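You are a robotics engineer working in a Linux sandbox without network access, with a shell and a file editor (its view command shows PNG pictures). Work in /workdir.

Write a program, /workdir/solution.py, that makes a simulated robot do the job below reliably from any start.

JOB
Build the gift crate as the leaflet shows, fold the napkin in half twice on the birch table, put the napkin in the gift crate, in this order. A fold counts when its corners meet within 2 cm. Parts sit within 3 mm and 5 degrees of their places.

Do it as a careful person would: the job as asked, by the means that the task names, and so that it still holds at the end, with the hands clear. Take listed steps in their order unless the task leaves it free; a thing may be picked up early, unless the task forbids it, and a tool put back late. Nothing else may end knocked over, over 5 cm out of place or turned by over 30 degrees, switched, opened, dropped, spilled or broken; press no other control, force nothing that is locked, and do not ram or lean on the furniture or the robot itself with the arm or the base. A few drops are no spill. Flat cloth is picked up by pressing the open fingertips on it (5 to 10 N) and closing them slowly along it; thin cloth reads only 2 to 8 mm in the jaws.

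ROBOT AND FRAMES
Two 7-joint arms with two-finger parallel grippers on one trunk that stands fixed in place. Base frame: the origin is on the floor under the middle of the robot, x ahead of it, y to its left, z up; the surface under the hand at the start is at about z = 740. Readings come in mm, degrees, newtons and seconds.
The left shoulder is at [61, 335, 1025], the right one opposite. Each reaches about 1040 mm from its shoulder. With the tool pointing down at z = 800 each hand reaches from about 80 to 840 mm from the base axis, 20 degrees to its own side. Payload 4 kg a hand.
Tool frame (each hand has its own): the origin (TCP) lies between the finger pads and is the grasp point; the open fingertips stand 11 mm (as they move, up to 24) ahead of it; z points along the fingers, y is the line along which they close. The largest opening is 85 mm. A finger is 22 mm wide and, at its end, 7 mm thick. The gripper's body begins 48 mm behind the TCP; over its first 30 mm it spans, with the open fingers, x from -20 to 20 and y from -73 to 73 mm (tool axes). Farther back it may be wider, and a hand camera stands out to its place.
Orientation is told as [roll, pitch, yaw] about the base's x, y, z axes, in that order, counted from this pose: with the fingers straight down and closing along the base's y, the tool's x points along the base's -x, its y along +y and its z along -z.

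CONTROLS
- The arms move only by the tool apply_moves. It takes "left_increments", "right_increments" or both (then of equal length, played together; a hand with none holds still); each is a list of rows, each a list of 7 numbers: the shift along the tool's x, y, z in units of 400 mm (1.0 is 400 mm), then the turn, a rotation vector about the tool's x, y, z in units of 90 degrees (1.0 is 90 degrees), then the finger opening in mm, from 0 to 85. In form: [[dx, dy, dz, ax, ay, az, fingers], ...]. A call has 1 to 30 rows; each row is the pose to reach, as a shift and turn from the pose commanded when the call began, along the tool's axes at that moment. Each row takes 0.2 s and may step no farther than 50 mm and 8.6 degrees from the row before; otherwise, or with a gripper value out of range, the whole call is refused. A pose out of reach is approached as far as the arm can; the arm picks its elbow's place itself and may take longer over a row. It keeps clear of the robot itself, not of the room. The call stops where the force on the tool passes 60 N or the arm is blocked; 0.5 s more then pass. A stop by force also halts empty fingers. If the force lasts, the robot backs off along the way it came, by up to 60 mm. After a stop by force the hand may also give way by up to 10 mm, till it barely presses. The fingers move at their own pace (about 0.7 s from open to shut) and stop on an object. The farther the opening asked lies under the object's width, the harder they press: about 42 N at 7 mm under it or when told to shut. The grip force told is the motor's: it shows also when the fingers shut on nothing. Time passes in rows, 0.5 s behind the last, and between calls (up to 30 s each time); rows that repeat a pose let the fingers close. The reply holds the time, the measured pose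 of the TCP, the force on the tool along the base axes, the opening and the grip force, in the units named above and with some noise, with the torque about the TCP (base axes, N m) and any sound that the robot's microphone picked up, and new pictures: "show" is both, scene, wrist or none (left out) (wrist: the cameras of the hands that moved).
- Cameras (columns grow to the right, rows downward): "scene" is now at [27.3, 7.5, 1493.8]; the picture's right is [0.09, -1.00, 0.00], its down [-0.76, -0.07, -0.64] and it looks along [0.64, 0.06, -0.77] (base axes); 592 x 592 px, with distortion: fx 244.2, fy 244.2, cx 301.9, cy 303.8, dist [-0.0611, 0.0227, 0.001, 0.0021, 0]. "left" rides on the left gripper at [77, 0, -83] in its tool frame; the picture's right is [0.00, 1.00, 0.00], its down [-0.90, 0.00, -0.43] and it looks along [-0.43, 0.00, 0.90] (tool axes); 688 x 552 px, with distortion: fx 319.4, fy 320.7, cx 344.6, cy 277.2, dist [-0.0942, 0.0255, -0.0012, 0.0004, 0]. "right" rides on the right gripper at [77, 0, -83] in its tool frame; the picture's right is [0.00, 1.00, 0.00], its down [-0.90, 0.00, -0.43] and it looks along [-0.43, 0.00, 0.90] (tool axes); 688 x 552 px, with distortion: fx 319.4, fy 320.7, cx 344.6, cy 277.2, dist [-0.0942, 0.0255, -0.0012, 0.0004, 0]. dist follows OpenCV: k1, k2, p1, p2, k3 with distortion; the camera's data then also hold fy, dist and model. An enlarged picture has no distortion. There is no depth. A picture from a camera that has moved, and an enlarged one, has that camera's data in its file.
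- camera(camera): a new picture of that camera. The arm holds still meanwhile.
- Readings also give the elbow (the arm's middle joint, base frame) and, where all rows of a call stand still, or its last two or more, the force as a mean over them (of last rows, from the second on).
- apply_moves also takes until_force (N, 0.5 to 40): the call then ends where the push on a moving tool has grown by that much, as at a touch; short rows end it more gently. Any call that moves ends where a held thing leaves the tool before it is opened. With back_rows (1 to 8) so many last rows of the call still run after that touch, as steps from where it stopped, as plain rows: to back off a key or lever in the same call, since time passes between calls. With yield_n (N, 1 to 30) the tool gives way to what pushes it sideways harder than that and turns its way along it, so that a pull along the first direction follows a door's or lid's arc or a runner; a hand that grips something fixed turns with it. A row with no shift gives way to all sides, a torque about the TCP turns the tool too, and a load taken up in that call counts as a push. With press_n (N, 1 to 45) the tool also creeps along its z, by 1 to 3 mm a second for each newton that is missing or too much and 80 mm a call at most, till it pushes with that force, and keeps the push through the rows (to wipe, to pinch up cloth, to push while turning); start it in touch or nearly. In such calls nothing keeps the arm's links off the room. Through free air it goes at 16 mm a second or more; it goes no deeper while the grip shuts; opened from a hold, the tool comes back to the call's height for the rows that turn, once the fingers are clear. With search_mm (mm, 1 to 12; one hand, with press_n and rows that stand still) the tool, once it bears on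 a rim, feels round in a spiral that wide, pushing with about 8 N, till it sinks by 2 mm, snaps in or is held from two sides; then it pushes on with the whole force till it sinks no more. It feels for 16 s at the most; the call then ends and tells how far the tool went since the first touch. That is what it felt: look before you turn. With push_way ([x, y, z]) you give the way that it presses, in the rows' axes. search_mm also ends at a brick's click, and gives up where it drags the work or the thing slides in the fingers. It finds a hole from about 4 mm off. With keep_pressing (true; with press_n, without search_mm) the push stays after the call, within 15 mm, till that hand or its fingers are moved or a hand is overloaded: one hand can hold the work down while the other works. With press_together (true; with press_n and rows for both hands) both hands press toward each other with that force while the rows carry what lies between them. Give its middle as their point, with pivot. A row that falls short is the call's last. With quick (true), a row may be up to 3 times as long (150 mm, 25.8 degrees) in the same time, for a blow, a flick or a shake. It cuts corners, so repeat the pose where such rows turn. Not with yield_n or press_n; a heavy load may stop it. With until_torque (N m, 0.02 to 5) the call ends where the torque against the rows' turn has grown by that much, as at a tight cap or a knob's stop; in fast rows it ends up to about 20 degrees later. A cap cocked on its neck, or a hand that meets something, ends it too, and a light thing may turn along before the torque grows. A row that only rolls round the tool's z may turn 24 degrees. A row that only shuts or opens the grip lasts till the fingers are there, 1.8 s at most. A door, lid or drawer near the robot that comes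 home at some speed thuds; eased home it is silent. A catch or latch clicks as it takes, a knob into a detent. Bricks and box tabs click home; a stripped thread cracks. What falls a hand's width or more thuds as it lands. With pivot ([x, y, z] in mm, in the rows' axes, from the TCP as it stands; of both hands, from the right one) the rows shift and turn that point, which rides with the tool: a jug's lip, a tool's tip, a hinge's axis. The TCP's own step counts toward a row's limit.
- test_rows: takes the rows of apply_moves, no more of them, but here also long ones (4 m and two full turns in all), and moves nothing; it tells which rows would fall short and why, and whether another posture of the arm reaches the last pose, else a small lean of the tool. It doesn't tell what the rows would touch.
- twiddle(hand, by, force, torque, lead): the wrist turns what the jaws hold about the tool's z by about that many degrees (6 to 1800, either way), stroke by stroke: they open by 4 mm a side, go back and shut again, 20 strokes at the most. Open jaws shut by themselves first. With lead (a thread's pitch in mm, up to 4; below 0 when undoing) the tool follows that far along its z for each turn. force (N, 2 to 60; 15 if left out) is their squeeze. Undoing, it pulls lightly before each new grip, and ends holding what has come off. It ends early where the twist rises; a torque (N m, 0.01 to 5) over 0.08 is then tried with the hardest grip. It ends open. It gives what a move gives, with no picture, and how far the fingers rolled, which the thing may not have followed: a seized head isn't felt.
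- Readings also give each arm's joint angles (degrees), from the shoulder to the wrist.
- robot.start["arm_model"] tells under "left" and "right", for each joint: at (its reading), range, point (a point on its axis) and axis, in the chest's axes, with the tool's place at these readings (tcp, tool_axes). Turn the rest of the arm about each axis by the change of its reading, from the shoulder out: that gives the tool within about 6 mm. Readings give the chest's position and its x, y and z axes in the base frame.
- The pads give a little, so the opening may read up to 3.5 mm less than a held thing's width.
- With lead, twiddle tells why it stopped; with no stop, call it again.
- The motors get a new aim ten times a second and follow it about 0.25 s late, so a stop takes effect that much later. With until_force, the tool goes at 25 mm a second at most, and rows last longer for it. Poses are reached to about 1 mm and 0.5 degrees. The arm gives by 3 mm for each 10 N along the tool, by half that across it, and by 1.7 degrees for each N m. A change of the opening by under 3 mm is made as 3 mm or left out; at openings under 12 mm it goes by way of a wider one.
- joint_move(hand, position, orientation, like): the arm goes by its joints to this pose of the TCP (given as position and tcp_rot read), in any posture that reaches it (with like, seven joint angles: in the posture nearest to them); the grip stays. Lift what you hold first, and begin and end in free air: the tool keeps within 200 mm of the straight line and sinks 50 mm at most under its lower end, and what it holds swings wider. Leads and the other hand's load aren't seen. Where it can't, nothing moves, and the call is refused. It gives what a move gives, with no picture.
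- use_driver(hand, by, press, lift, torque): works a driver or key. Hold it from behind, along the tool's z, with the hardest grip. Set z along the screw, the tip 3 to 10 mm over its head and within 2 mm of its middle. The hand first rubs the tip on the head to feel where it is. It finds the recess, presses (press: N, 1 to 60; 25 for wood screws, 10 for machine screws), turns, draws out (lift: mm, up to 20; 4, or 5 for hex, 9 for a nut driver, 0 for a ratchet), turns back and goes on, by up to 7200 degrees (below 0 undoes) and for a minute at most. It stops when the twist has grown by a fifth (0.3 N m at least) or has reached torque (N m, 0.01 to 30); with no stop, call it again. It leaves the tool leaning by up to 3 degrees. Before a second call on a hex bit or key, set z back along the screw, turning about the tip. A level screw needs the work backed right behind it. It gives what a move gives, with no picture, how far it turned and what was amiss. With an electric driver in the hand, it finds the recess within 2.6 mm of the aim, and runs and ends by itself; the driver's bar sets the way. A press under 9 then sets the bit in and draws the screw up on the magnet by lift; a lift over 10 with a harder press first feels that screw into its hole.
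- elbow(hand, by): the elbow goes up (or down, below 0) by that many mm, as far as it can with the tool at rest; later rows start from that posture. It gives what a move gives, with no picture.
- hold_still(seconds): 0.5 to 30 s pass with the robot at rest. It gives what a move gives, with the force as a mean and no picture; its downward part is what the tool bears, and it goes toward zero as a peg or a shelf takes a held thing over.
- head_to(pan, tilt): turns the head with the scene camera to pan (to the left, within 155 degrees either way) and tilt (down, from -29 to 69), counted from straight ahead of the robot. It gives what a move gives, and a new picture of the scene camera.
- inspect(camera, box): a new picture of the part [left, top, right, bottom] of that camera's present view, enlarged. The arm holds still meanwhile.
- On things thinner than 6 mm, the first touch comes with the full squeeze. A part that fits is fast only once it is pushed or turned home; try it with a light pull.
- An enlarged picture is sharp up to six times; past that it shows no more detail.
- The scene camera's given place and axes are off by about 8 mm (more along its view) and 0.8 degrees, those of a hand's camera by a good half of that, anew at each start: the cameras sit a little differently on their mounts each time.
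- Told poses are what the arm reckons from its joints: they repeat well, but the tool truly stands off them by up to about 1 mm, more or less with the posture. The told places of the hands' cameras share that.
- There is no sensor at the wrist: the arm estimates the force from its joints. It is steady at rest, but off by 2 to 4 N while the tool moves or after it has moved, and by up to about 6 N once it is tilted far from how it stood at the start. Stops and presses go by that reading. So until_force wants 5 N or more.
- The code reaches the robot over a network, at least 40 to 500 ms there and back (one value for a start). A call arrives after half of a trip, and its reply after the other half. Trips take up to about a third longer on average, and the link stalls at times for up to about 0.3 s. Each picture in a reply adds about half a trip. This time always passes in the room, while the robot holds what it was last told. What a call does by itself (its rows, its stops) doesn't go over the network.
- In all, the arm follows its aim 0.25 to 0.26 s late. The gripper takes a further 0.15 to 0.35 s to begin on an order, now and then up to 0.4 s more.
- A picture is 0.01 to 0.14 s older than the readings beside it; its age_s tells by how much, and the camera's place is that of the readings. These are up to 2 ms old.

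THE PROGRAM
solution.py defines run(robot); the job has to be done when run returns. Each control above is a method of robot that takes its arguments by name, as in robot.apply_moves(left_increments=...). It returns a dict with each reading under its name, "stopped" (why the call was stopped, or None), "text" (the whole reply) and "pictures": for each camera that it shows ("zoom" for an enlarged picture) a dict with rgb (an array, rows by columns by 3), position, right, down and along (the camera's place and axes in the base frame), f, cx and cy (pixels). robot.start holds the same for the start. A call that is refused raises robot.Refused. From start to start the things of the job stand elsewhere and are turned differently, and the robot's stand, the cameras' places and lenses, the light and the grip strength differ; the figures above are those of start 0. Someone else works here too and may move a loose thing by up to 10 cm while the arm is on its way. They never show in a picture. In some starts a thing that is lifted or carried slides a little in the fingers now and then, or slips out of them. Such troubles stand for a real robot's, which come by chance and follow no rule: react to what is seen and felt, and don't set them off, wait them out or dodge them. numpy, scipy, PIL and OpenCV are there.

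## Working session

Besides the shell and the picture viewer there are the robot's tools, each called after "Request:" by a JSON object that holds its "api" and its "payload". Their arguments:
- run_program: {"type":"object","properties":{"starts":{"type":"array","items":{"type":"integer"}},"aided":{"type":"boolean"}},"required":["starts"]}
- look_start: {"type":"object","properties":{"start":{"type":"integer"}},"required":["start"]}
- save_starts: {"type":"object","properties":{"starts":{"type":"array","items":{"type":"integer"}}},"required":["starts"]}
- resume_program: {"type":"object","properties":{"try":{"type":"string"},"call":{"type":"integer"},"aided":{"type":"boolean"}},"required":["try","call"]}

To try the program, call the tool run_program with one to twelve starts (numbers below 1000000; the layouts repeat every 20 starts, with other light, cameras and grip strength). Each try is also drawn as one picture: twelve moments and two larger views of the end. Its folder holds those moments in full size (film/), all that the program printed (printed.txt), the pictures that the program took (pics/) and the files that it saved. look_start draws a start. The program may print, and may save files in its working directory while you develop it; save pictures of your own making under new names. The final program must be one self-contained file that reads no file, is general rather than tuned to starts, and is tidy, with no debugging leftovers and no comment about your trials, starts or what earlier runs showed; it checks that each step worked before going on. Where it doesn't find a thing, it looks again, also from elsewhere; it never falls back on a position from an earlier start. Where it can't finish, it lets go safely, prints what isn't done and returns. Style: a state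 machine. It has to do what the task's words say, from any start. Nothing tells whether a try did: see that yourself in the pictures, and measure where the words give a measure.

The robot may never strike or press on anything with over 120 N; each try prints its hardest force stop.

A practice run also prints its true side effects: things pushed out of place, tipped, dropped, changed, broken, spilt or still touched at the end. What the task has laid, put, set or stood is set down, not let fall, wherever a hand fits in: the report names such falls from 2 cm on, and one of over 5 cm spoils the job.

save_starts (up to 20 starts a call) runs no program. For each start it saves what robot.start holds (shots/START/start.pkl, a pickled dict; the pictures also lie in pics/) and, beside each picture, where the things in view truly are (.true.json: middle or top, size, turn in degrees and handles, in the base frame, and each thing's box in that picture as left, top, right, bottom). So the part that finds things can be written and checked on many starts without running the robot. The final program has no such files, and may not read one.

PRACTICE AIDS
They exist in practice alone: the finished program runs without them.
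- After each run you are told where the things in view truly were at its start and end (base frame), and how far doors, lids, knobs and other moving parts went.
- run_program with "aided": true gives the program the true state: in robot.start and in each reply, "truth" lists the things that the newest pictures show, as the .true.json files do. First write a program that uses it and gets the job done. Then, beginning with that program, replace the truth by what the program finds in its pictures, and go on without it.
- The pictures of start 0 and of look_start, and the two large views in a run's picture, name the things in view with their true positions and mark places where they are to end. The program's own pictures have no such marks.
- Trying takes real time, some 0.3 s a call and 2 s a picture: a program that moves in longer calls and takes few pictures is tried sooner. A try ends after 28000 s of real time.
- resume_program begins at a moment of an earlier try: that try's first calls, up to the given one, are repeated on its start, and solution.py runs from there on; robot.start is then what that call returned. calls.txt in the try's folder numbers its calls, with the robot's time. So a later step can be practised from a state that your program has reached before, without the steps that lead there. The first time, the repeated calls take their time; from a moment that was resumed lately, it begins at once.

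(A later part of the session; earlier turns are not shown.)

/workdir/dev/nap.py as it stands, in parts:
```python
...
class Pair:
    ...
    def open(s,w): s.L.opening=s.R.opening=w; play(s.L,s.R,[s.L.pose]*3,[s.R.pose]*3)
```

```bash
cd /workdir; cat src/z_run.py dev/util.py dev/e18.py dev/e19.py dev/mk dev/lg dev/ortho.py
```

```text
# ---------------------------------------------------------------- the job

class Work:
    """The hands, and what is known of the table and the things on it."""

    def __init__(self, robot):
        self.robot = robot
        self.left, self.right = Hand(robot, "left"), Hand(robot, "right")
        self.table_z = 740.0
        self.stand = self.crate = None
        self.progress = "nothing is built"
        self.visits = collections.Counter()

    def note_progress(self, text):
        self.progress = text
        self.visits.clear()
        dbg('==', text, self.right.reply['time_s'])

    def travel(self, hand, pose, lowest, opening=None, balls=HAND_BALLS):
        """To a pose, no lower than given on the way. Goes round the leaflet, and makes wide turns in the open."""
        start, end = ((at_height(p, max(p[2], lowest)), axes) for p, axes in (hand.pose, pose))
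        spin = abs(hand.wrist_yaw(end[1]) - hand.wrist_yaw(start[1]))
        stops = [start, end]
        if dist(start[0][:2], end[0][:2]) < 5 and hand.position[2] > pose[0][2] and dist(start[1], end[1]) < 0.1:
            stops = []
        elif self.stand:
            if spin > 60 and min(dist(p[:2], hand.shoulder[:2]) for p in (start[0], end[0])) < 320:
                open_spot = self.stand.in_front(np.array([450.0, end[0][1], max(start[0][2], end[0][2])]))
                stops = [start, (open_spot, start[1]), (open_spot, end[1]), end]
            gaps = [self.stand.gap_to_hand(*way, balls) for way in [start] + hand.path(stops, 15)]
            if min(gaps) < min(20, gaps[0] - 2, gaps[-1] - 2):
                stops[1:1] = [(self.stand.in_front(start[0]), start[1])]
                stops[-1:-1] = [(self.stand.in_front(end[0]), end[1])]
        hand.go(*stops, pose, opening=opening)

    def measure_crate(self, hand, view, guess, built, reach, pegs=(0, 1, 2, 3)):
        """Takes the crate's pose from its pegs, enlarging them if they are faint. Tells whether they showed."""
        crate, fits = fit_crate([view], guess, built, reach, pegs)
        dbg('crate', crate.middle, round(crate.yaw, 2), fits)
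        if np.median(fits) < 0.3 or (len(pegs) == 2 and fits.min() < 0.3):
            zooms = [hand.look_closer(view, np.array([foot, foot + UP * PEG_HEIGHT]), 60)
                     for foot in guess.pegs()[list(pegs)]]
            crate, fits = fit_crate(zooms, guess, built, reach, pegs)
            dbg('crate zoom', crate.middle, round(crate.yaw, 2), fits)
            if np.sort(fits)[len(pegs) // 4] < 0.22:
                return False
        self.crate = crate
        return True

    def locate_crate(self, hand, built, views=()):
        """Measures the crate from above; where it is not as last seen, looks for it. Returns the last picture."""
        stations = itertools.chain(views, STATIONS[1:] + STATIONS[:1])
        guess, reach = self.crate, 4
        while True:
            if guess:
                yaw = nearest_turn(guess.yaw, hand.wrist_yaw(hand.axes), 90)
                self.travel(hand, (guess.middle + UP * 180, tool_axes(yaw)), self.table_z + CARRY_HEIGHT,
                            min(hand.opening, SLAT_OPENING))
                view = hand.look()
                if self.measure_crate(hand, view, guess, built, reach):
                    return view
            view = next(stations, None)
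            if view is None:
                raise Trouble("the crate was not found")
            if not isinstance(view, View):
                self.travel(hand, (np.array(view) + UP * self.table_z, tool_axes(-90)), self.table_z + CARRY_HEIGHT)
                view = hand.look()
            grid = Grid((200, -500), (720, 280), self.table_z + BASE_HEIGHT, 2.5)
            guess, fit = find_crate(view, grid, built, self.crate.yaw if self.crate else 0.0)
            dbg('find crate', guess.middle, guess.yaw, fit)
            guess, reach = (guess if fit > 0.25 else None), 10


def run(robot):
    work = Work(robot)
    builder = Builder(work, None)
    work.left.rise(1060)
    work.left.go((np.array([400, 420, 1080.0]), tool_axes(40)))
    work.right.rise(1060)
    work.right.take_posture(np.array([450, -380, 1060.0]), -90)
    state = builder.get_to_know
    try:
        while state:
            work.visits[state.__name__] += 1
            if work.visits[state.__name__] > 8:
                raise Trouble(f"{state.__name__} keeps failing")
            try:
                dbg('-', state.__name__)
                state = state()
            except Interrupted as why:
                dbg('INTERRUPTED', why, st(work.right))
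                state = state.__self__.recover
    except Trouble as trouble:
        print(f"Not finished: {trouble}; {work.progress}.")
def thing(r,name):
    for t in r.get('truth',[]):
        if t['name']==name and 'centre' in t: return t
def nap(r):
    t=thing(r,'napkin')
    return None if t is None else (np.array(t['own_corners']).astype(int).tolist(),t['top_z'],t['lies_open'])
def dbg(*a):
    with open('log.txt','a') as f: print(*a,file=f)
def st(h): return f"t={h.reply['time_s']} {h.side} p={h.position} rot={h.reply[h.side+'_tcp_rot']} F={h.reply[h.side+'_ft_force']} w={h.width} q={np.round(h.joints).astype(int).tolist()} stop={h.stopped and h.stopped[:90]}"
np.set_printoptions(precision=2,suppress=True,linewidth=200)
def tc(robot):
    if 'truth' not in robot.start: return ''
    t=thing(robot.camera(camera='scene'),'napkin')
    if t is None: return 'unseen'
    C=np.array(t['own_corners']); return f"T{C.astype(int).tolist()} d03={dist(C[0],C[3]):.0f} d12={dist(C[1],C[2]):.0f} all={max(dist(a,b) for a in C for b in C):.0f}"
def drive(work,state):
    try:
        while state:
            work.visits[state.__name__] += 1
            if work.visits[state.__name__] > 8: raise Trouble(f"{state.__name__} keeps failing")
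            try:
                dbg('-', state.__name__); state = state()
            except Interrupted as why:
                dbg('INTERRUPTED', why); state = state.__self__.recover
    except Trouble as trouble:
        dbg('TROUBLE',trouble)
def restore(robot,built=0):
    w=Work(robot); w.built=built
    c=thing(robot.camera(camera='scene'),'gift crate')
    S=min(SAVED,key=lambda s:dist(s['crate'][0][:2],c['centre'][:2])) if c else SAVED[0]
    w.crate=Crate(*S['crate']); w.stand=Stand(*S['stand']); f=Folder(w)
    if S['mount']:
        w.left.mount=np.array(S['mount']); w.left.cast=np.array(S['cast']); f.near_edge,f.left_edge,f.lane=S['edges']; f.tray=Tray(*S['tray'])
        dbg('mount L',w.left.mount); dbg('cast',w.left.cast); dbg('edges',*S['edges']); dbg('tray',f.tray.middle,f.tray.yaw)
    return w,f
def spy(robot,P,half=90):
    v=View(robot.camera(camera='scene')['pictures']['scene'])
    u,w=v.project(np.array(P,float)); u=np.clip(u,half,592-half); w=np.clip(w,half,592-half)
    robot.inspect(camera='scene',box=[int(u-half),int(w-half),int(u+half),int(w+half)])
def shake(carry,v,n=2,hold=2):
    rows=[]
    for k in range(n):
        for sg in (1,-1): rows+=[carry.poses(carry.stop+np.r_[np.array(v)*sg,0,0,0])]*hold
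    rows+=[carry.poses(carry.stop)]*4
    s=command_all(dict(zip(carry.hands,zip(*rows))),quick=True); dbg('shake',v,hold,s,[h.width for h in carry.hands],tc(carry.hands[0].robot))
def run(robot):
    work = Work(robot); L,R=work.left,work.right; work.built=0
    b = Builder(work, None)
    L.rise(1060); L.go((np.array([400, 420, 1080.0]), tool_axes(40)))
    R.rise(1060); R.take_posture(np.array([450, -380, 1060.0]), -90)
    b.get_to_know()
    drive(work,Folder(work).get_to_know)
def midpinch(f,dist_in):
    cloth = f.survey(f.near_edge + 170, f.lane-30, 290)
    point = f.over_table(f.near_edge + 150, cloth.middle[1], 2)
    yaw = cloth.weave(point, 110); ahead, aside = heading(yaw), heading(yaw + 90)
    point = (cloth.border(point, aside) + cloth.border(point, -aside)) / 2
    stripe = cloth.edge_stripe(point, -ahead, 110); grasps = {}
    for hand in (f.left, f.right):
        inner = cloth.border(point, aside * hand.sign) - aside * hand.sign * 20
        middle=cloth.border(inner, -ahead)+ahead*(dist_in-STRIPE*(stripe>0.5))
        side_stripe = cloth.edge_stripe(point, aside * hand.sign, 50)
        edge = cloth.border(middle, aside * hand.sign) + aside * hand.sign * STRIPE * (side_stripe > 0.5)
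        dbg('mid', cloth.border(inner, -ahead), round(stripe,2), round(side_stripe,2), edge)
        grasps[hand] = f.square_to(hand, edge - aside * hand.sign * 16, yaw + 90 * hand.sign)
    f.pinch(grasps); return Carry(f.left,f.right)
def run(robot):
    w,f=restore(robot)
    c=midpinch(f,160)
    c.go((c.middle + UP * 80,), (c.middle + UP * 200,)); dbg('hang',tc(robot),[h.tip for h in c.hands]); spy(robot,c.middle-UP*80)
    c.go((c.middle-[100,0,0],),step=25); c.go((c.middle+[100,0,0],),step=45); dbg('swing',tc(robot))
    shake(c,[25,0,0]); shake(c,[45,0,0]); shake(c,[0,0,20],hold=1); spy(robot,c.middle-UP*80)
    f.lay_over_edge(c,155,205,22); f.survey(f.near_edge+130,f.lane-30,270)
# usage: mk eN [run to restore from]
cd /workdir; cat src/*.py dev/util.py dev/$1.py > solution.py
if [ -n "$2" ]; then python3 - $2 >> solution.py <<'F'
import sys
exec(open('dev/off.py').read())
out={}
for r in sys.argv[1].split(','):
    s=run_start(r); c=tcrate(s); k=tstand(s); L=open(f'runs/{r}/log.txt').read()
    e=re.search(r'edges (.*)',L); t=re.search(r'tray \[(.*?)\] (\S+)',L)
    out[r]=dict(crate=(c.middle.tolist(),c.yaw),stand=(k.corner.tolist(),yaw_of(k.axes[:,0])),mount=logvec(r,'mount L').tolist() if 'mount L' in L else None,cast=logvec(r,'cast').tolist() if e else None,
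      edges=[float(x) for x in e.group(1).split()] if e else None,tray=([float(x) for x in t.group(1).split()],float(t.group(2))) if t else None)
print('SAVED=',list(out.values()))
F
fi
python3 -c "import solution"
cd /workdir; for d in runs/$(printf %03d $1)_*; do echo "#### $d"; grep -vE "^(pegs|mount|cast|crate|slat|held|down|grip|hover|thread|in hole|seat|find crate|== [1-9] |- (choose|inspect|take|aim|thread|seat|check)_slat${2:+|$2})" $d/log.txt | sed 's/array//g; s/  */ /g; s/\. /.0/g; s/, /,/g' | cut -c1-230; tail -3 $d/printed.txt; done
# usage: ortho.py run(s) : index list -> v/a.png
exec(open('dev/off.py').read())
def ortho(v,r,step=1.25):
    tb=np.array([t for t in truth(run_start(r)) if t['name']=='birch table'][0]['top'])
    g=Grid((tb[0]-320,tb[1]+30),(tb[0]+180,tb[1]+600),742,step); im=v.colours(g.points)*v.shows(g.points)[...,None]
    im=np.ascontiguousarray(up(np.clip(im*200/max(np.percentile(im[...,0],85),1),0,255))).astype(np.uint8)
    cv2.putText(im,r[:3]+r[9:]+' '+v.name[-12:-9],(3,14),0,0.5,(255,255,255),1); return im
if __name__=='__main__':
    idx=eval(sys.argv[2]); ims=[]; step=float(sys.argv[4]) if len(sys.argv)>4 else 1.25
    for r in runs_of(*eval('['+sys.argv[1]+']')):
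        V=lviews(r); ims+=[ortho(V[k],r,step) for k in idx if -len(V)<=k<len(V)]
    save('v/a.png',tile(ims,int(sys.argv[3])))
```

```bash
cd /workdir; cat src/f_build.py
```

```text
# ---------------------------------------------------------------- building the crate

SLAT_OPENING = 26.0     # the open fingers fit between two slats in a row
GRIP_DEPTH = 7.5        # how far the fingertips reach down a slat's sides
GRIP_OFFSET = 18.0      # from the slat's middle toward the camera, which then sees a hole
CARRY_HEIGHT = 112.0    # of the TCP over the table: a held slat passes over the pegs

# Where the right hand looks for things from, as (x, y, height over the table); the first two mostly show all.
STATIONS = [(450, -380, 320), (430, -100, 320), (380, -560, 320), (620, -430, 330), (330, -200, 320), (420, 120, 320)]


def planned_hold(colour, offset, lean):
    """A slat in the tool's frame, gripped off its middle and with the hand leaning along it."""
    along, down = turn([0, 1, 0], lean)[:, [0, 2]].T
    middle = fingertip_reach(SLAT_WIDTH) * UP + down * (11 * abs(along[2]) - GRIP_DEPTH) - along * offset
    return Slat(colour, [middle + along * HOLE_SPAN / 2 * end for end in (-1, 1)])


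def pose_for(slat, hold):
    """The tool's pose at which a slat held that way lies at the given place."""
    axes = slat.axes() @ hold.axes(-UP).T
    return slat.middle - axes @ hold.middle, axes


def raised(pose, by):
    return pose[0] + UP * by, pose[1]


class Builder:
    """The states that build the crate with the right hand. Each returns the state that follows."""

    def __init__(self, work, then):
        self.work, self.hand, self.then = work, work.right, then
        self.step = 0           # slats in place
        self.loose = []         # slats seen lying about
        self.vacated = []       # level places from which slats were taken
        self.blocked = []       # points beside which the fingers did not get down
        self.slat = self.hold = self.grasp = self.place = None
        self.misses = 0

    @property
    def colour(self):
        return LEAFLET[self.step][0]

    def built(self):
        return [self.work.crate.place_of(step) for step in range(self.step)]

    def travel(self, pose, opening=None):
        balls = HAND_BALLS
        if self.hold:
            balls = np.vstack([balls, np.column_stack([np.linspace(*self.hold.holes, 7), np.full(7, 16.0)])])
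        self.work.travel(self.hand, pose, self.work.table_z + CARRY_HEIGHT, opening, balls)

    def look_from(self, station):
        x, y, height = station
        self.travel((np.array([x, y, self.work.table_z + height], float), tool_axes(-90)), 85)
        return self.hand.look()

    def note_slats(self, view):
        """Adds the slats in a view to those known; of two sightings the more complete one is kept."""
        grid = Grid((150, -750), (900, 350), self.work.table_z + 15, 2.5)
        for slat in find_slats(view, grid, self.built()):
            twins = [k for k in self.loose if k.colour == slat.colour and abs(k.along @ slat.along) > 0.98
                     and k.gap_to(slat.middle) < 10]
            if not twins or dist(*slat.holes) > dist(*twins[0].holes) + 8:
                self.loose = [k for k in self.loose if k not in twins] + [slat]

    def get_to_know(self):
        """Finds the slats, sets the hand's camera right by their holes, and finds the leaflet."""
        work, views = self.work, []
        self.loose = []
        for station in STATIONS:
            views.append(self.look_from(station))
            self.note_slats(views[-1])
            if len(views) >= 2 and len(self.loose) >= 6:
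                stand, fit = find_stand(views, work.table_z)
                if fit > 0.5:
                    break
        else:
            raise Trouble("the slats or the leaflet were not found")
        work.stand, self.hand.cast = stand, colour_cast(views[1], stand)
        middle = np.median([slat.middle for slat in self.loose], 0)
        for yaw, lean, shift in ((-90, 20, (20, 40, 125)), (-130, -22, (30, 0, 175)), (-180, 0, (0, 0, 145)),
                                 (-20, 0, (0, 0, 165)), (-90, 0, (20, 20, 145))):
            self.travel((middle + shift, tool_axes(yaw, lean)))
            views.append(self.hand.look())
        mount, holes = calibrate(views[-5:], self.loose)
        dbg('mount', mount, len(holes), np.median(holes[:, 2]), 'stand', work.stand.corner, fit, self.hand.cast)
        if len(holes) < 8:
            return self.get_to_know
        self.hand.mount = mount
        work.table_z = float(np.median(holes[:, 2])) - SLAT_HEIGHT - BOARD_HEIGHT
        self.loose = []
        for view in views[:-5]:
            view.set_mount(mount)
            view.cast = self.hand.cast
            self.note_slats(view)
        work.stand, _ = find_stand(views[:-5], work.table_z)
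        work.locate_crate(self.hand, 0, views[1:2])
        return self.choose_slat

    def survey(self):
        """Looks for the loose slats anew."""
        self.hold, self.loose, self.blocked = None, [], []
        self.work.locate_crate(self.hand, self.step)
        for station in STATIONS:
            self.note_slats(self.look_from(station))
            if len(self.loose) >= len(LEAFLET) - self.step and any(k.colour == self.colour for k in self.loose):
                break
        if not any(slat.colour == self.colour for slat in self.loose):
            raise Trouble(f"no loose {self.colour} slat was found")
        return self.choose_slat

    def best_grasp(self, slat, room=None):
        """The cheapest way to take a slat, as (cost, slat with its second hole on the camera's side, hold).

        room tells how much free room lies round points at the slat's level.
        """
        best = (np.inf, None, None)
        for way, offset, lean in itertools.product((slat, slat.reversed()),
                                                   (GRIP_OFFSET, 32, 0, -35, 60, -70, 85, -90, 110, -110),
                                                   (0, 12, -12, 20, -20, 28, -28, -36)):
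            hold = planned_hold(slat.colour, offset, lean)
            position, axes = pose_for(way, hold)
            cost = abs(offset - GRIP_OFFSET) / 40 + abs(lean) / 10 + 4 * (not self.fit_to_place(hold))
            cost += abs(self.hand.wrist_yaw(axes) + 110) / 200
            cost += sum(8 * max(0.0, 1 - dist(way.points(offset)[:2], spot[:2]) / 130) for spot in self.blocked)
            if cost >= best[0] or not self.hand.reaches(position, axes):
                continue
            cost += max(0.0, 14 - self.work.stand.gap_to_hand(position, axes)) * 1.5
            if self.work.crate.covers(position + axes @ [77, 0, -83], 35) and lean > 12:
                cost += 6
            if room:
                fingers = way.points(offset + np.array([-11, 0, 11])[:, None], [-20, -13, 13, 20])
                cost += max(0.0, 3 - room(fingers).min()) * 3
            if cost < best[0]:
                best = (cost, way, hold)
        return best

    @staticmethod
    def fit_to_place(hold):
        """Whether a slat held this way can be measured and threaded onto the pegs."""
        return 5 < -hold.middle[0] < 55 and abs(hold.along[2]) < 0.16 and hold.middle[2] < 26

    def choose_slat(self):
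        """Chooses the easiest slat of the colour that the leaflet asks for next."""
        fitting = [slat for slat in self.loose if slat.colour == self.colour]
        if not fitting:
            return self.survey
        middle = np.median([slat.middle for slat in self.loose], 0)
        plans = [(self.best_grasp(slat), slat) for slat in fitting]
        (cost, way, _), chosen = min(plans, key=lambda plan: plan[0][0] + dist(plan[1].middle, middle) / 200)
        if way is None:
            raise Trouble("a slat lies out of reach")
        self.loose.remove(chosen)
        self.slat = way
        return self.inspect_slat

    def look_at_slat(self, aside, height):
        """A picture from above the slat, as low as the arm and the leaflet allow, and the slat in it."""
        axes = tool_axes(yaw_of(self.slat.along) + 180)
        shifts = [aside, -aside, aside / 2, -aside / 2, 0.0]
        for z, shift in itertools.product(self.slat.middle[2] + height + np.arange(0, 200, 20), shifts):
            position = at_height(self.slat.points(0.0, shift * np.sign(self.slat.axes()[0, 1] + 1e-6)), z)
            if self.hand.reaches(position, axes) and self.work.stand.gap_to_hand(position, axes) > 18:
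                break
        self.travel((position, axes), 80)
        view = self.hand.look()
        grid = Grid(self.slat.middle - 190, self.slat.middle + 190, self.slat.middle[2], 1.5)
        near = [slat for slat in find_slats(view, grid, self.built(), [self.colour])
                if self.slat.gap_to(slat.holes).mean() < 20]
        seen = min(near, key=lambda slat: self.slat.gap_to(slat.holes).mean(), default=None)
        if seen and dist(seen.middle, self.slat.middle) > 10:
            self.slat, self.blocked = seen if seen.along @ self.slat.along > 0 else seen.reversed(), []
        return view, seen

    def inspect_slat(self):
        """Measures the chosen slat from two sides and plans the grasp."""
        tries = self.work.visits["inspect_slat"]
        sightings = [self.look_at_slat(55 * (-1) ** tries, 145), self.look_at_slat(0, 100 + 10 * tries)]
        slat = all(rough for _, rough in sightings) and measure_slat(sightings)
        if not slat:
            dbg('not measured', [r and r.holes for _, r in sightings])
            return self.survey
        view = sightings[1][0]
        grid = Grid(slat.middle - 150, slat.middle + 150, slat.middle[2], 1.0)
        taken = np.maximum(paint(view, grid.points, "purple"), paint(view, grid.points, "orange")) > 0.5
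        taken = ndimage.binary_opening(taken & (slat.gap_to(grid.points) > 2.5), iterations=2)
        taken[0, 0] = True
        room = ndimage.distance_transform_edt(~taken)
        cost, self.slat, self.grasp = self.best_grasp(slat, lambda points: grid.read(room, points))
        if self.slat is None:
            raise Trouble("a slat lies out of reach")
        dbg('slat', self.colour, self.slat.holes.ravel(), 'cost', cost, 'hold', self.grasp.middle, self.grasp.along)
        return self.take_slat

    def take_slat(self):
        hand, pose = self.hand, pose_for(self.slat, self.grasp)
        self.travel(raised(pose, 45), SLAT_OPENING)
        hand.go(raised(pose, 16), step=20)
        hand.settle(*raised(pose, 16))
        hand.feel(*pose)
        dbg('down', pose[0], st(hand))
        if hand.position[2] > pose[0][2] + 3.5:
            self.blocked.append(hand.position + hand.axes[:, 2] * fingertip_reach(SLAT_OPENING))
            hand.go(raised(pose, 45))
            return self.inspect_slat
        hand.grip(0)
        dbg('grip', st(hand))
        if not 7 < hand.width < SLAT_WIDTH + 2.5:
            hand.grip(SLAT_OPENING)
            hand.go(raised(pose, 45))
            return self.survey
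        if abs(self.slat.along[2]) < 0.01 and not self.work.crate.covers(self.slat.holes).any():
            self.vacated.append(self.slat)
        self.hold, self.blocked = self.grasp, []
        hand.go(raised(pose, 25), step=12)
        return self.aim_slat if self.fit_to_place(self.hold) else self.regrip_slat

    def check_hold(self, view):
        """Measures how the slat lies in the fingers. Tells whether it is fit to be threaded."""
        if self.hand.width < 7:
            raise Interrupted("the slat has left the fingers")
        self.hold, whole = see_held_slat(view, self.hand.pose, self.hold) or (self.hold, False)
        dbg('held', self.hold.middle, self.hold.along * 100, whole)
        return whole and self.fit_to_place(self.hold)

    def regrip_slat(self):
        """Sets the slat down where another has lain, to take it again in the usual way."""
        hand = self.hand
        if abs(self.hold.along[2]) < 0.16:
            self.check_hold(hand.look())
        spots = [way for spot in self.vacated for way in (spot, spot.reversed())
                 if all(other.gap_to(np.linspace(*spot.holes, 20)).min() > 14 for other in self.loose)
                 and hand.reaches(*pose_for(way, self.hold))
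                 and self.work.stand.gap_to_hand(*pose_for(way, self.hold)) > 14]
        if not spots:
            raise Trouble("there is no place to set a slat down")
        spot = min(spots, key=lambda way: self.best_grasp(way)[0] + dist(pose_for(way, self.hold)[1], hand.axes) / 5)
        pose = pose_for(spot, self.hold)
        self.travel(raised(pose, 45))
        hand.go(raised(pose, 14), step=20)
        hand.feel(*raised(pose, -4))
        dbg('set down', pose[0], st(hand))
        hand.grip(SLAT_OPENING)
        self.hold = None
        hand.go(raised(pose, 45), step=20)
        self.vacated = [other for other in self.vacated if dist(other.middle, spot.middle) > 1]
        self.slat = self.best_grasp(spot)[1]
        return self.inspect_slat

    def aim_slat(self):
        """Measures the slat and the pegs in one picture, from over the crate's middle."""
        work, hand = self.work, self.hand
        side = work.crate.place_of(self.step)
        way = min((side, side.reversed()), key=lambda way: abs(hand.wrist_yaw(pose_for(way, self.hold)[1]) + 135))
        over_middle = Slat(self.colour, way.holes - way.middle + at_height(work.crate.middle, work.table_z + 98))
        position, axes = pose_for(over_middle, planned_hold(self.colour, 0, 0))
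        self.travel((position + axes[:, 0] * GRIP_OFFSET, axes))
        view = hand.look()
        if not self.check_hold(view):
            return self.regrip_slat
        near = [k for k, peg in enumerate(work.crate.pegs()) if (peg - work.crate.middle) @ way.along > 0]
        if not work.measure_crate(hand, view, work.crate, self.step, 4, near):
            work.locate_crate(hand, self.step)
            if dist(work.crate.place_of(self.step).holes, side.holes) > 6:
                return self.aim_slat
        self.place = work.crate.place_of(self.step)
        if self.place.along @ way.along < 0:
            self.place = self.place.reversed()
        return self.thread_slat

    def thread_slat(self):
        """Lowers the slat until the pegs' tips stand in its holes, and checks that they do."""
        hand, crate = self.hand, self.work.crate
        position, axes = pose_for(self.place, self.hold)
        if self.misses > 1:
            position = position + heading(110 * self.misses) * 1.5
        on_tips = crate.middle[2] + PEG_HEIGHT + SLAT_HEIGHT - self.place.middle[2]
        above = raised((position, axes), on_tips + 6)
        hand.go((at_height(position, max(hand.position[2], above[0][2])), axes), above, step=25)
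        hand.settle(*above)
        dbg('hover', hand.position - above[0], np.degrees(Rotation.from_matrix(axes @ hand.axes.T).as_rotvec()))
        before = self.hold
        hand.feel(*raised((position, axes), on_tips - 11))
        dbg('thread', hand.position - position, on_tips, st(hand))
        view = hand.look()
        fit_to_go_on = self.check_hold(view)
        height = hand.position[2] - position[2]
        peg = at_height(self.place.holes[1], crate.middle[2])
        in_hole = peg_in_hole(view, peg, self.place.middle[2] + height)
        dbg('in hole', in_hole)
        if fit_to_go_on and height < on_tips - 6 and abs(self.hold.along[2] - before.along[2]) < 0.045 and in_hole > 0.1:
            return self.seat_slat
        self.misses += 1
        hand.go(raised((position, axes), on_tips + 25), step=10)
        return self.aim_slat

    def seat_slat(self):
        """Lowers the slat along the pegs until it rests, and lets go."""
        hand = self.hand
        seat = at_height(hand.position, pose_for(self.place, self.hold)[0][2])
        for _ in range(3):
            hand.feel(seat - UP * 2, hand.axes, 7, 3.5)
            dbg('seat', hand.position - seat, st(hand))
            if hand.position[2] < seat[2] + 2.5:
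                break
        hand.grip(SLAT_OPENING)
        self.hold = None
        hand.go(raised(hand.pose, 20), step=10)
        return self.check_slat

    def check_slat(self):
        """Looks at the crate from above: every slat so far has to sit in its place."""
        work = self.work
        view = work.locate_crate(self.hand, self.step + 1)
        if not slat_sits(view, work.crate.place_of(self.step)):
            dbg('does not sit')
            return self.survey
        self.step, self.misses = self.step + 1, 0
        work.note_progress(f"{self.step} of {len(LEAFLET)} slats are in place")
        return self.choose_slat if self.step < len(LEAFLET) else self.then

    def recover(self):
        """After a stopped move: carries on with the slat if it is still held, else looks round."""
        self.hand.rise(self.hand.position[2] + 30)
        if self.hold and self.hand.width > 7:
            return self.aim_slat if self.fit_to_place(self.hold) else self.regrip_slat
        return self.survey if self.work.crate else self.get_to_know
```

```bash
cd /workdir; bash dev/lg 31 | head -150; cat dev/off.py
```

```text
#### runs/031_start101
- get_to_know
edges 205.0 687.4818048630058 344.28142906143523
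- free_corner
tray [615.64 459.66 755.9 ] -10.5 0.6699912718364176 corner [-74.69 86.66 6.0] T[[556,567,745],[519,389,756],[669,353,745],[712,530,745]] d03=160 d12=155 all=242
snatch 2.0
- draw_out
corner [520.0390.48 755.9 ] T[[467,614,741],[511,383,757],[678,355,745],[712,530,745]] d03=259 d12=170 all=334
touch [([545.0,424.19,745.8 ])]
pinch [4.5] T[[468,615,741],[529,397,749],[677,354,745],[711,529,745]] d03=258 d12=154 all=334
- spread
survey 59147 [440.24 354.17 741.9 ] T[[321,513,747],[322,235,742],[565,240,741],[618,437,745]] d03=307 d12=243 all=366
touch [([381.27,474.17,741.48]),([367.7 ,247.77,741.38])]
pinch [2.5,2.5] T[[348,514,746],[348,234,742],[541,216,741],[600,456,745]] d03=259 d12=194 all=355
taut 285.3537498368526 [2.5,2.5] [[-0.1,-3.3,-0.8],[-0.2,4.3,1.6]]
hang T[[363,521,995],[372,208,987],[370,161,861],[338,459,817]] d03=190 d12=134 all=384 [([ 375.16,485.08,1029.4 ]),([ 375.34,203.2 ,1030.32])]
laid T[[438,521,748],[424,207,745],[304,152,741],[259,467,743]] d03=187 d12=132 all=393
- spread
survey 62187 [383.48 324.44 741.9 ] T[[439,516,747],[416,206,743],[304,152,741],[260,466,743]] d03=186 d12=124 all=388
touch [([322.4 ,442.03,741.18]),([358.61,177.83,741.38])]
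pinch [2.0,2.5] T[[411,517,747],[397,207,744],[334,160,741],[284,467,742]] d03=137 d12=79 all=365
taut 286.84096339072 [2.0,2.5] [[-1.0,-4.7,-0.5],[-0.7,3.7,1.0]]
hang T[[364,518,798],[367,210,796],[373,183,1004],[368,502,980]] d03=183 d12=210 all=393 [([ 376.07,485.49,1030.2 ]),([ 375.91,202.86,1029.82])]
laid T[[248,522,746],[243,206,744],[446,185,741],[428,503,745]] d03=181 d12=204 all=391
- fold_once
survey 67755 [373.39 346.61 741.9 ] T[[248,522,746],[244,206,744],[441,186,742],[428,502,745]] d03=181 d12=198 all=388
 stripe 1.13
 stripe 1.11
 stripe 1.1
 stripe 0.26
touch [([416.53,483.62,741.82]),([402.91,206.68,741.42])]
pinch [4.8,2.5] T[[265,520,746],[263,203,744],[420,189,741],[420,501,754]] d03=156 d12=158 all=366
hang T[[420,509,770],[402,195,785],[419,192,871],[420,501,940]] d03=170 d12=88 all=343 [([417.29,483.82,928.5 ]),([402.69,206.94,927.7 ])]
taut 283.767586752057 [2.5,2.5] [[-1.6,-3.2,-0.7],[-0.1,3.0,0.0]]
hang T[[425,508,775],[415,195,789],[420,197,872],[420,503,944]] d03=169 d12=83 all=345 [([417.98,485.49,931.4 ]),([401.93,205.57,930.8 ])]
laid T[[296,507,745],[313,191,744],[399,194,741],[455,502,763]] d03=160 d12=86 all=342
- fold_twice
survey 41247 [386.33 346.07 741.9 ] T[[296,507,746],[313,191,744],[399,195,741],[471,500,741]] d03=175 d12=86 all=347
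 stripe 1.3
 stripe 0.33
mid [([412.99,503.18,741.9 ]),([419.58,194.15,741.9 ])] [456.27 349.52 741.9 ]
 stripe 1.14
 stripe 0.65
mid [([353.51,501.61,741.9 ]),([360.13,191.38,741.9 ])] [316.83 345.64 741.9 ]
INTERRUPTED the arm fell short
- recover
t=293.4 left p=[436.1 348.7 822.8] rot=[0.3,-15.0,-178.9] F=[-1.1,-0.7,-0.2] w=44.8 q=[14,38,25,103,-16,57,18] stop=None
t=296.9 right p=[339.4 268.8 880.9] rot=[0.3,9.5,-162.4] F=[0.4,0.7,0.9] w=44.5 q=[66,52,-5,56,13,66,-56] stop=None
TROUBLE stopped
#### runs/031_start105
- get_to_know
edges 201.0 595.6446201137459 310.6446201137459
- free_corner
tray [630.63 319.97 756.1 ] 30.0 0.5901773197310312 corner [-79.3 93.91 6.0] T[[518,365,745],[600,203,756],[740,269,745],[662,433,745]] d03=159 d12=155 all=242
snatch 1.9
- draw_out
corner [592.0200.64 756.1 ] T[[416,342,741],[589,193,752],[746,275,745],[662,435,745]] d03=263 d12=177 all=337
touch [([589.42,242.17,757.1 ])]
pinch [2.4] T[[411,344,741],[582,218,764],[743,272,746],[659,430,745]] d03=263 d12=171 all=340
- spread
survey 54586 [452.58 257.64 742.1 ] T[[332,311,741],[306,156,741],[595,171,743],[623,349,745]] d03=293 d12=289 all=371
touch [([391.67,344.31,742.28]),([362.3 ,174.21,755.68])]
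pinch [4.0,0.0] T[[349,332,741],[306,155,741],[594,171,743],[601,390,745]] d03=259 d12=288 all=377
INTERRUPTED the napkin has left the fingers
- recover
t=216.5 left p=[ 370.0399.3 1045.9] rot=[0.4,-2.5,91.2] F=[0.3,17.9,-11.2] w=4.0 q=[17,2,29,105,2,73,100] stop=None
t=216.5 right p=[ 374.0231.2 1058.2] rot=[1.6,7.3,-89.5] F=[0.2,-15.2,9.7] w=0.0 q=[51,46,-27,38,18,91,23] stop=None
TROUBLE stopped
#### runs/031_start114
- get_to_know
edges 303.0 541.2162671460868 256.2162671460868
- free_corner
tray [760.14 266.0756.01] 15.0 0.6734581555638994 corner [-79.85 88.92 6.0] T[[659,336,745],[704,160,756],[855,194,745],[815,371,745]] d03=160 d12=155 all=242
snatch 2.1
- draw_out
corner [697.0159.22 756.01] T[[554,347,741],[694,152,756],[861,200,745],[815,372,745]] d03=262 d12=174 all=340
touch [([705.34,200.81,745.2 ])]
pinch [2.9] T[[552,342,743],[704,176,755],[862,199,745],[814,370,745]] d03=263 d12=160 all=341
- spread
survey 66239 [560.02 207.95 742.01] T[[438,279,741],[411,88,741],[671,145,741],[737,303,745]] d03=300 d12=266 all=391
touch [([500.66,309.02,742.18]),([468.62,105.71,741.68])]
pinch [4.8,5.5] T[[459,287,741],[442,90,741],[663,115,740],[713,324,745]] d03=257 d12=222 all=358
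taut 255.60005653339718 [3.6,2.1] [[-0.5,0.1,-0.9],[0.6,1.2,0.9]]
hang T[[465,369,992],[462,138,978],[461,122,810],[465,424,810]] d03=190 d12=169 all=332 [([ 473.58,381.72,1029.4 ]),([ 473.41,130.33,1030.02])]
laid T[[526,366,742],[517,129,742],[355,109,741],[359,430,743]] d03=179 d12=163 all=340
- spread
survey 68854 [467.55 258.11 742.01] T[[507,355,745],[516,130,742],[356,109,741],[360,430,743]] d03=165 d12=161 all=338
touch [([416.73,398.23,741.38]),([411.57,125.23,741.58])]
pinch [2.1,9.1] T[[485,356,745],[494,132,742],[380,112,741],[385,429,745]] d03=124 d12=116 all=317
taut 288.1909516635392 [2.1,8.7] [[0.5,-2.8,-0.5],[-0.4,1.7,0.7]]
hang T[[493,411,799],[461,122,792],[468,106,993],[456,426,1004]] d03=209 d12=202 all=371 [([ 472.79,398.51,1029.3 ]),([ 472.57,114.37,1031.0])]
laid T[[347,440,742],[331,124,741],[531,106,742],[531,426,746]] d03=185 d12=201 all=381
- fold_once
survey 70459 [469.28 260.89 742.01] T[[347,440,742],[331,124,741],[528,106,742],[531,422,745]] d03=185 d12=198 all=380
 stripe 1.07
 stripe 1.2
 stripe 1.08
 stripe 0.68
touch [([513.52,404.46,741.92]),([492.06,111.2 ,741.42])]
pinch [4.8,4.8] T[[370,445,742],[346,127,741],[508,110,741],[515,424,742]] d03=147 d12=163 all=362
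hang T[[535,433,784],[489,125,767],[497,101,795],[528,418,781]] d03=17 d12=38 all=334 [([513.54,404.2 ,927.4 ]),([490.95,112.72,927.8 ])]
taut 303.7970674538958 [2.1,1.5] [[1.1,-3.2,-0.4],[1.5,3.0,-0.2]]
hang T[[521,436,787],[479,127,772],[482,102,799],[513,418,785]] d03=20 d12=37 all=336 [([513.65,408.17,931.5 ]),([492.49,108.67,931.1 ])]
laid T[[407,440,742],[392,122,741],[419,98,741],[405,417,741]] d03=23 d12=36 all=342
- fold_twice
survey 44715 [484.25 257.92 742.01] T[[407,439,742],[392,122,741],[419,98,741],[405,417,741]] d03=22 d12=36 all=341
 stripe 1.26
 stripe 0.73
mid [([535.23,422.12,742.01]),([504.88,94.72,742.01])] [559.09 254.8 742.01]
 stripe 1.16
 stripe 0.59
mid [([468.76,427.68,742.01]),([438.33,99.38,742.01])] [413.61 267.23 742.01]
touch [([534.52,257.01,744.13]),([429.12,266.26,743.98])]
pinch [3.2,4.4] T[[408,420,743],[393,147,741],[422,118,741],[411,403,740]] d03=18 d12=41 all=302
hang T[[392,268,781],[418,259,792],[448,256,766],[400,268,793]] d03=14 d12=40 all=59 [([534.5 ,256.92,929.7 ]),([431.83,267.58,926.56])]
taut 113.34638221393702 [2.9,2.5] [[0.4,-3.0,-0.2],[0.6,4.3,-0.1]]
hang T[[436,161,788],[432,185,795],[434,216,769],[431,170,798]] d03=14 d12=41 all=58 [([423.2 ,311.08,929.9 ]),([422.44,202.2 ,930.0])]
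laid T[[407,154,742],[423,182,741],[393,214,741],[419,164,741]] d03=16 d12=44 all=62
- put_in_crate
survey 25376 [483.46 260.02 742.01] T[[407,154,742],[423,182,741],[393,214,741],[420,164,741]] d03=16 d12=44 all=62
#### runs/031_start117
- get_to_know
edges 205.0 585.687058671921 300.687058671921
- free_corner
tray [631.9 399.75 756.13] -21.0 0.6790581635066442 corner [-76.86 86.11 6.0] T[[590,515,745],[524,346,756],[666,286,745],[737,453,745]] d03=160 d12=155 all=241
snatch 1.9
- draw_out
corner [532.0346.69 756.13] T[[517,570,741],[521,341,757],[671,283,745],[738,454,744]] d03=250 d12=161 all=326
touch [([563.04,375.62,745.8 ])]
pinch [2.9] T[[514,568,745],[534,364,753],[671,282,745],[738,454,744]] d03=251 d12=160 all=326
- spread
survey 55962 [452.24 337.58 742.13] T[[354,505,750],[306,258,747],[535,245,741],[636,375,745]] d03=311 d12=229 all=350
touch [([411.2 ,453.7 ,741.58]),([373.81,250.52,741.88])]
pinch [2.4,5.6] T[[396,500,763],[328,252,741],[515,239,741],[616,378,745]] d03=252 d12=187 all=314
taut 255.8513681592339 [2.4,2.4] [[-0.5,-6.0,2.5],[1.2,5.3,-1.1]]
hang T[[335,456,1039],[356,168,981],[350,148,877],[374,369,824]] d03=235 d12=106 all=348 [([ 374.57,427.18,1029.8 ]),([ 375.08,174.6 ,1030.2 ])]
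laid T[[453,457,784],[423,165,763],[345,101,760],[268,369,742]] d03=209 d12=101 all=373
- spread
survey 54850 [405.17 258.21 742.13] T[[434,460,749],[415,166,762],[340,94,741],[269,369,742]] d03=189 d12=106 all=378
touch [([333.9 ,353.1 ,741.68]),([395.5 ,113.96,741.28])]
pinch [8.8,2.4] T[[414,456,749],[396,160,756],[370,93,741],[290,371,745]] d03=150 d12=73 all=366
taut 279.7363432699124 [8.8,2.4] [[-0.2,-2.4,1.2],[1.2,3.0,0.3]]
hang T[[342,471,793],[370,173,792],[364,156,991],[369,465,989]] d03=198 d12=200 all=373 [([ 375.14,438.57,1030.4 ]),([ 375.14,163.44,1030.2 ])]
laid T[[234,465,748],[249,155,748],[433,158,746],[433,468,743]] d03=199 d12=184 all=366
- fold_once
survey 67666 [374.04 303.04 742.13] T[[232,467,748],[252,156,748],[435,161,746],[431,472,744]] d03=199 d12=183 all=367
 stripe 1.2
 stripe 1.04
 stripe 1.1
 stripe 0.23
import json,glob,os,pickle,sys,time
import numpy as np
from PIL import Image
def loadpic(png):
    d=json.load(open(png[:-4]+'.json')); d['rgb']=np.array(Image.open(png).convert('RGB')); return d
def pics(run,kind='*'): return sorted(glob.glob(f'runs/{run}/pics/*_{kind}.png'))
def truth(s): return json.load(open(f'shots/{s%20}/pics/000_scene.true.json'))['things']
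for f in sorted(glob.glob('src/*.py')): exec(compile(open(f).read(),f,'exec'))
np.set_printoptions(precision=2,suppress=True,linewidth=200)
def save(name,img):
    img=np.asarray(img)
    if img.dtype!=np.uint8: img=np.clip(img,0,255).astype(np.uint8)
    Image.fromarray(img).save(name)
def tile(ims,cols):
    h=max(i.shape[0] for i in ims); w=max(i.shape[1] for i in ims); rows=(len(ims)+cols-1)//cols
    W=np.zeros((rows*h,cols*w,3),np.uint8)
    for k,i in enumerate(ims):
        if i.ndim==2: i=np.dstack([i]*3)
        W[(k//cols)*h:(k//cols)*h+i.shape[0],(k%cols)*w:(k%cols)*w+i.shape[1]]=np.clip(i,0,255)
    return W
import re
def run_mount(run):
    for l in open(f'runs/{run}/log.txt'):
        if l.startswith('mount'): return np.array(re.findall(r'-?\d+\.?\d*',l[l.index('['):l.index(']')]),float)
def run_start(run): return int(run.split('start')[1])
def runs_of(*n): return [os.path.basename(d) for k in n for d in sorted(glob.glob(f'runs/{k:03d}_start*'))]
def tslat(t):
    c=np.array(t['centre'])+UP*4.8; return Slat(t['name'].split()[0],[c+heading(t['yaw'])*104*e for e in (-1,1)])
def tcrate(s):
    c=[t for t in truth(s) if t['name']=='gift crate' and 'centre' in t][0]; return Crate(at_height(c['centre'],751),c['yaw']+90)
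def tstand(s):
    l=[t for t in truth(s) if t['name']=='crate leaflet'][0]; a=l['yaw']+90
    return Stand(at_height(np.array(l['centre'])-heading(a)*93-heading(a+90)*210,740),a)
def tool_of(v):
    told=np.column_stack([v.picture[k] for k in ("right","down","along")])
    a=np.radians(25.5); C=np.array([[0,1,0],[-np.cos(a),0,-np.sin(a)],[-np.sin(a),0,np.cos(a)]]).T
    axes=told@C.T; return np.array(v.picture['position'])-axes@[77,0,-83],axes
def held_pics(run):
    m=run_mount(run); P=pics(run,'right'); cast=colour_cast(View(loadpic(P[2]),m),tstand(run_start(run))); out=[]
    for p in P:
        z=json.load(open(p[:-4]+'.json'))['position'][2]
        if 885<z<945:
            v=View(loadpic(p),m,cast); pos,ax=tool_of(v); v.name=p
            for c in ('purple','orange'):
                if paint(v,pos+np.array([[x,y,17] for x in (30,50,70) for y in (-5,5)])@ax.T,c).mean()>0.8: out.append((v,(pos,ax),c))
    return out
def logvec(run,key):
    for l in open(f'runs/{run}/log.txt'):
        if l.startswith(key): return np.array(re.findall(r'-?\d+\.?\d*',l[l.index('['):l.index(']')]),float)
def lviews(run,kind='left'): 
    out=[]
    for p in pics(run,kind):
        v=View(loadpic(p),logvec(run,'mount L'),logvec(run,'cast')); v.name=p; out.append(v)
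    return out
def up(img): return img[::-1,::-1]
```

```bash
cd /workdir; python3 -c "
import json
for t in json.load(open('shots/0/pics/000_scene.true.json'))['things']:
    if 'nap' in t['name'] or 'tray' in t['name']: print(t)
"; ls runs | tail -22; ls runs/031_start114 runs/031_start114/pics | head -80; python3 dev/ortho.py 31 "[11]" 3 0.9
```

```text
{'name': 'napkin', 'centre': [671.0, 378.0, 759.0], 'corners': [[576.0, 305.0, 756.0], [726.0, 270.0, 745.0], [768.0, 447.0, 745.0], [612.0, 483.0, 745.0]], 'top_z': 795.0, 'own_corners': [[612.0, 483.0, 745.0], [576.0, 305.0, 756.0], [726.0, 270.0, 745.0], [768.0, 447.0, 745.0]], 'lies_open': 0.3, 'box': [193, 277, 253, 312]}
021_start0
022_start0
023_start0
024_start0
025_start0
026_start0
027_start0
028_start101
028_start104
028_start105
028_start109
028_start114
028_start117
029_start101
029_start105
029_start114
029_start117
030_start117
031_start101
031_start105
031_start114
031_start117
runs/031_start114:
calls.txt
film
film.png
log.txt
pics
printed.txt
solution.py

runs/031_start114/pics:
000_left.json
000_left.png
000_right.json
000_right.png
000_scene.json
000_scene.png
006_right.json
006_right.png
008_right.json
008_right.png
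011_right.json
011_right.png
013_right.json
013_right.png
016_right.json
016_right.png
020_right.json
020_right.png
022_right.json
022_right.png
025_right.json
025_right.png
030_left.json
030_left.png
033_left.json
033_left.png
035_left.json
035_left.png
038_left.json
038_left.png
040_left.json
040_left.png
044_left.json
044_left.png
047_left.json
047_left.png
048_scene.json
048_scene.png
058_left.json
058_left.png
059_scene.json
059_scene.png
070_scene.json
070_scene.png
079_left.json
079_left.png
080_scene.json
080_scene.png
099_scene.json
099_scene.png
106_scene.json
106_scene.png
111_scene.json
111_scene.png
116_left.json
116_left.png
117_scene.json
117_scene.png
131_scene.json
131_scene.png
136_scene.json
136_scene.png
140_scene.json
140_scene.png
145_left.json
145_left.png
146_scene.json
146_scene.png
160_scene.json
160_scene.png
```

View /workdir/v/a.png

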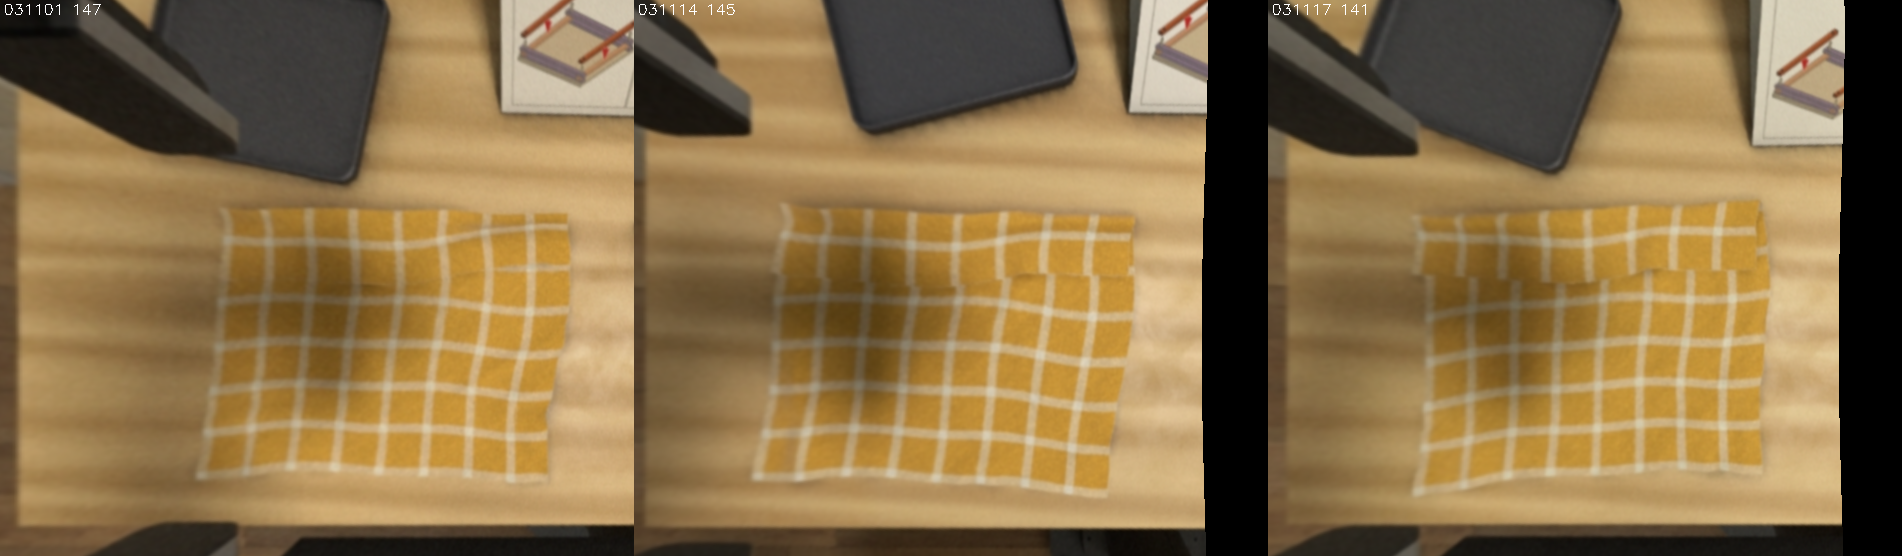

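```bash
cd /workdir; bash dev/lg 30; bash dev/lg 31 | tail -28; grep -n "" runs/031_start114/calls.txt | sed -n '143,165p' | cut -c1-150
```

```text
#### runs/030_start117
edges 206.0 587.0904419766803 302.09044197668027
tray [631.76 400.13 756.19] -21.0
survey 77738 [405.08 297.84 742.0] T[[516,472,745],[478,172,741],[278,141,741],[276,462,743]] d03=240 d12=202 all=408
mid [276.88 420.36 742.0] 0.15 1.27 [436.46 453.96 742.0]
mid [279.77 162.67 742.0] 0.15 0.46 [440.02 144.78 742.0]
touch [([436.18,437.74,741.62]),([439.76,160.08,741.32])]
pinch [1.9,1.9] T[[500,474,746],[466,177,742],[298,141,741],[296,463,743]] d03=204 d12=172 all=390
hang T[[448,472,801],[453,166,793],[439,144,791],[425,456,796]] d03=28 d12=26 all=328 [([436.73,438.24,938.5 ]),([439.5 ,160.84,936.8 ])]
swing T[[451,471,804],[459,166,797],[441,143,795],[430,455,797]] d03=27 d12=29 all=328
shake [25,0,0] 2 None [1.9,1.9] T[[436,473,803],[449,166,797],[430,143,796],[419,461,800]] d03=21 d12=30 all=330
shake [45,0,0] 2 None [1.9,1.9] T[[437,474,804],[446,166,796],[428,143,796],[421,461,801]] d03=21 d12=29 all=331
shake [0,0,20] 1 None [1.9,1.9] T[[447,473,803],[450,166,796],[442,144,796],[431,463,799]] d03=19 d12=23 all=329
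laid T[[273,475,741],[267,163,741],[267,145,741],[273,467,744]] d03=9 d12=18 all=330
survey 43465 [338.63 297.3 742.0] T[[273,475,741],[266,163,741],[267,145,741],[273,467,744]] d03=9 d12=18 all=330
taut 279.7363432699124 [8.8,2.4] [[-0.2,-2.4,1.2],[1.2,3.0,0.3]]
hang T[[342,471,793],[370,173,792],[364,156,991],[369,465,989]] d03=198 d12=200 all=373 [([ 375.14,438.57,1030.4 ]),([ 375.14,163.44,1030.2 ])]
laid T[[234,465,748],[249,155,748],[433,158,746],[433,468,743]] d03=199 d12=184 all=366
- fold_once
survey 67666 [374.04 303.04 742.13] T[[232,467,748],[252,156,748],[435,161,746],[431,472,744]] d03=199 d12=183 all=367
 stripe 1.2
 stripe 1.04
 stripe 1.1
 stripe 0.23
touch [([403.7 ,440.71,742.02]),([415.61,167.12,741.62])]
pinch [1.9,8.3] T[[245,469,748],[269,154,747],[421,162,741],[409,472,743]] d03=164 d12=152 all=354
hang T[[411,475,770],[410,163,778],[416,153,796],[415,470,801]] d03=32 d12=21 all=323 [([403.48,442.1 ,928.5 ]),([415.0,166.77,927.0])]
taut 285.65652419862175 [1.9,1.9] [[-0.4,-4.7,2.1],[0.9,2.6,-0.5]]
hang T[[389,474,774],[405,162,783],[412,153,802],[397,469,803]] d03=30 d12=22 all=323 [([403.68,445.54,932.0]),([417.54,163.62,931.6 ])]
laid T[[293,468,747],[310,151,743],[328,145,741],[324,466,741]] d03=32 d12=19 all=325
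- fold_twice
survey 41992 [386.41 299.54 742.13] T[[293,468,747],[310,151,743],[328,145,741],[324,466,741]] d03=32 d12=19 all=325
 stripe 1.21
 stripe 0.64
mid [([415.37,456.65,742.13]),([421.72,139.22,742.13])] [458.64 298.74 742.13]
 stripe 1.31
 stripe 0.15
mid [([354.02,458.63,742.13]),([360.24,147.49,742.13])] [316.64 302.25 742.13]
INTERRUPTED the arm fell short
- recover
t=359.4 left p=[437.7 298.0822.5] rot=[0.2,-15.3,-179.2] F=[-0.3,-0.7,0.1] w=44.5 q=[13,38,14,102,-11,57,6] stop=None
t=362.7 right p=[333.6 259.5 865.1] rot=[0.3,10.8,-170.6] F=[0.4,-1.6,0.8] w=44.0 q=[71,51,4,61,8,63,-63] stop=None
TROUBLE stopped
143:143 335.0 s apply_moves
144:144 341.9 s apply_moves
145:145 343.2 s apply_moves
146:146 343.6 s camera
147:147 345.9 s apply_moves
148:148 347.9 s apply_moves
149:149 351.2 s apply_moves
150:150 353.5 s apply_moves
151:151 353.8 s camera
152:152 354.6 s camera
153:153 358.6 s apply_moves
154:154 363.1 s apply_moves
155:155 364.2 s apply_moves
156:156 365.7 s apply_moves
157:157 367.7 s apply_moves
158:158 369.2 s apply_moves
159:159 371.0 s apply_moves
160:160 372.1 s apply_moves
161:161 373.2 s apply_moves
162:162 374.4 s apply_moves
163:163 376.6 s apply_moves
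164:164 387.7 s apply_moves
165:165 388.1 s camera
```

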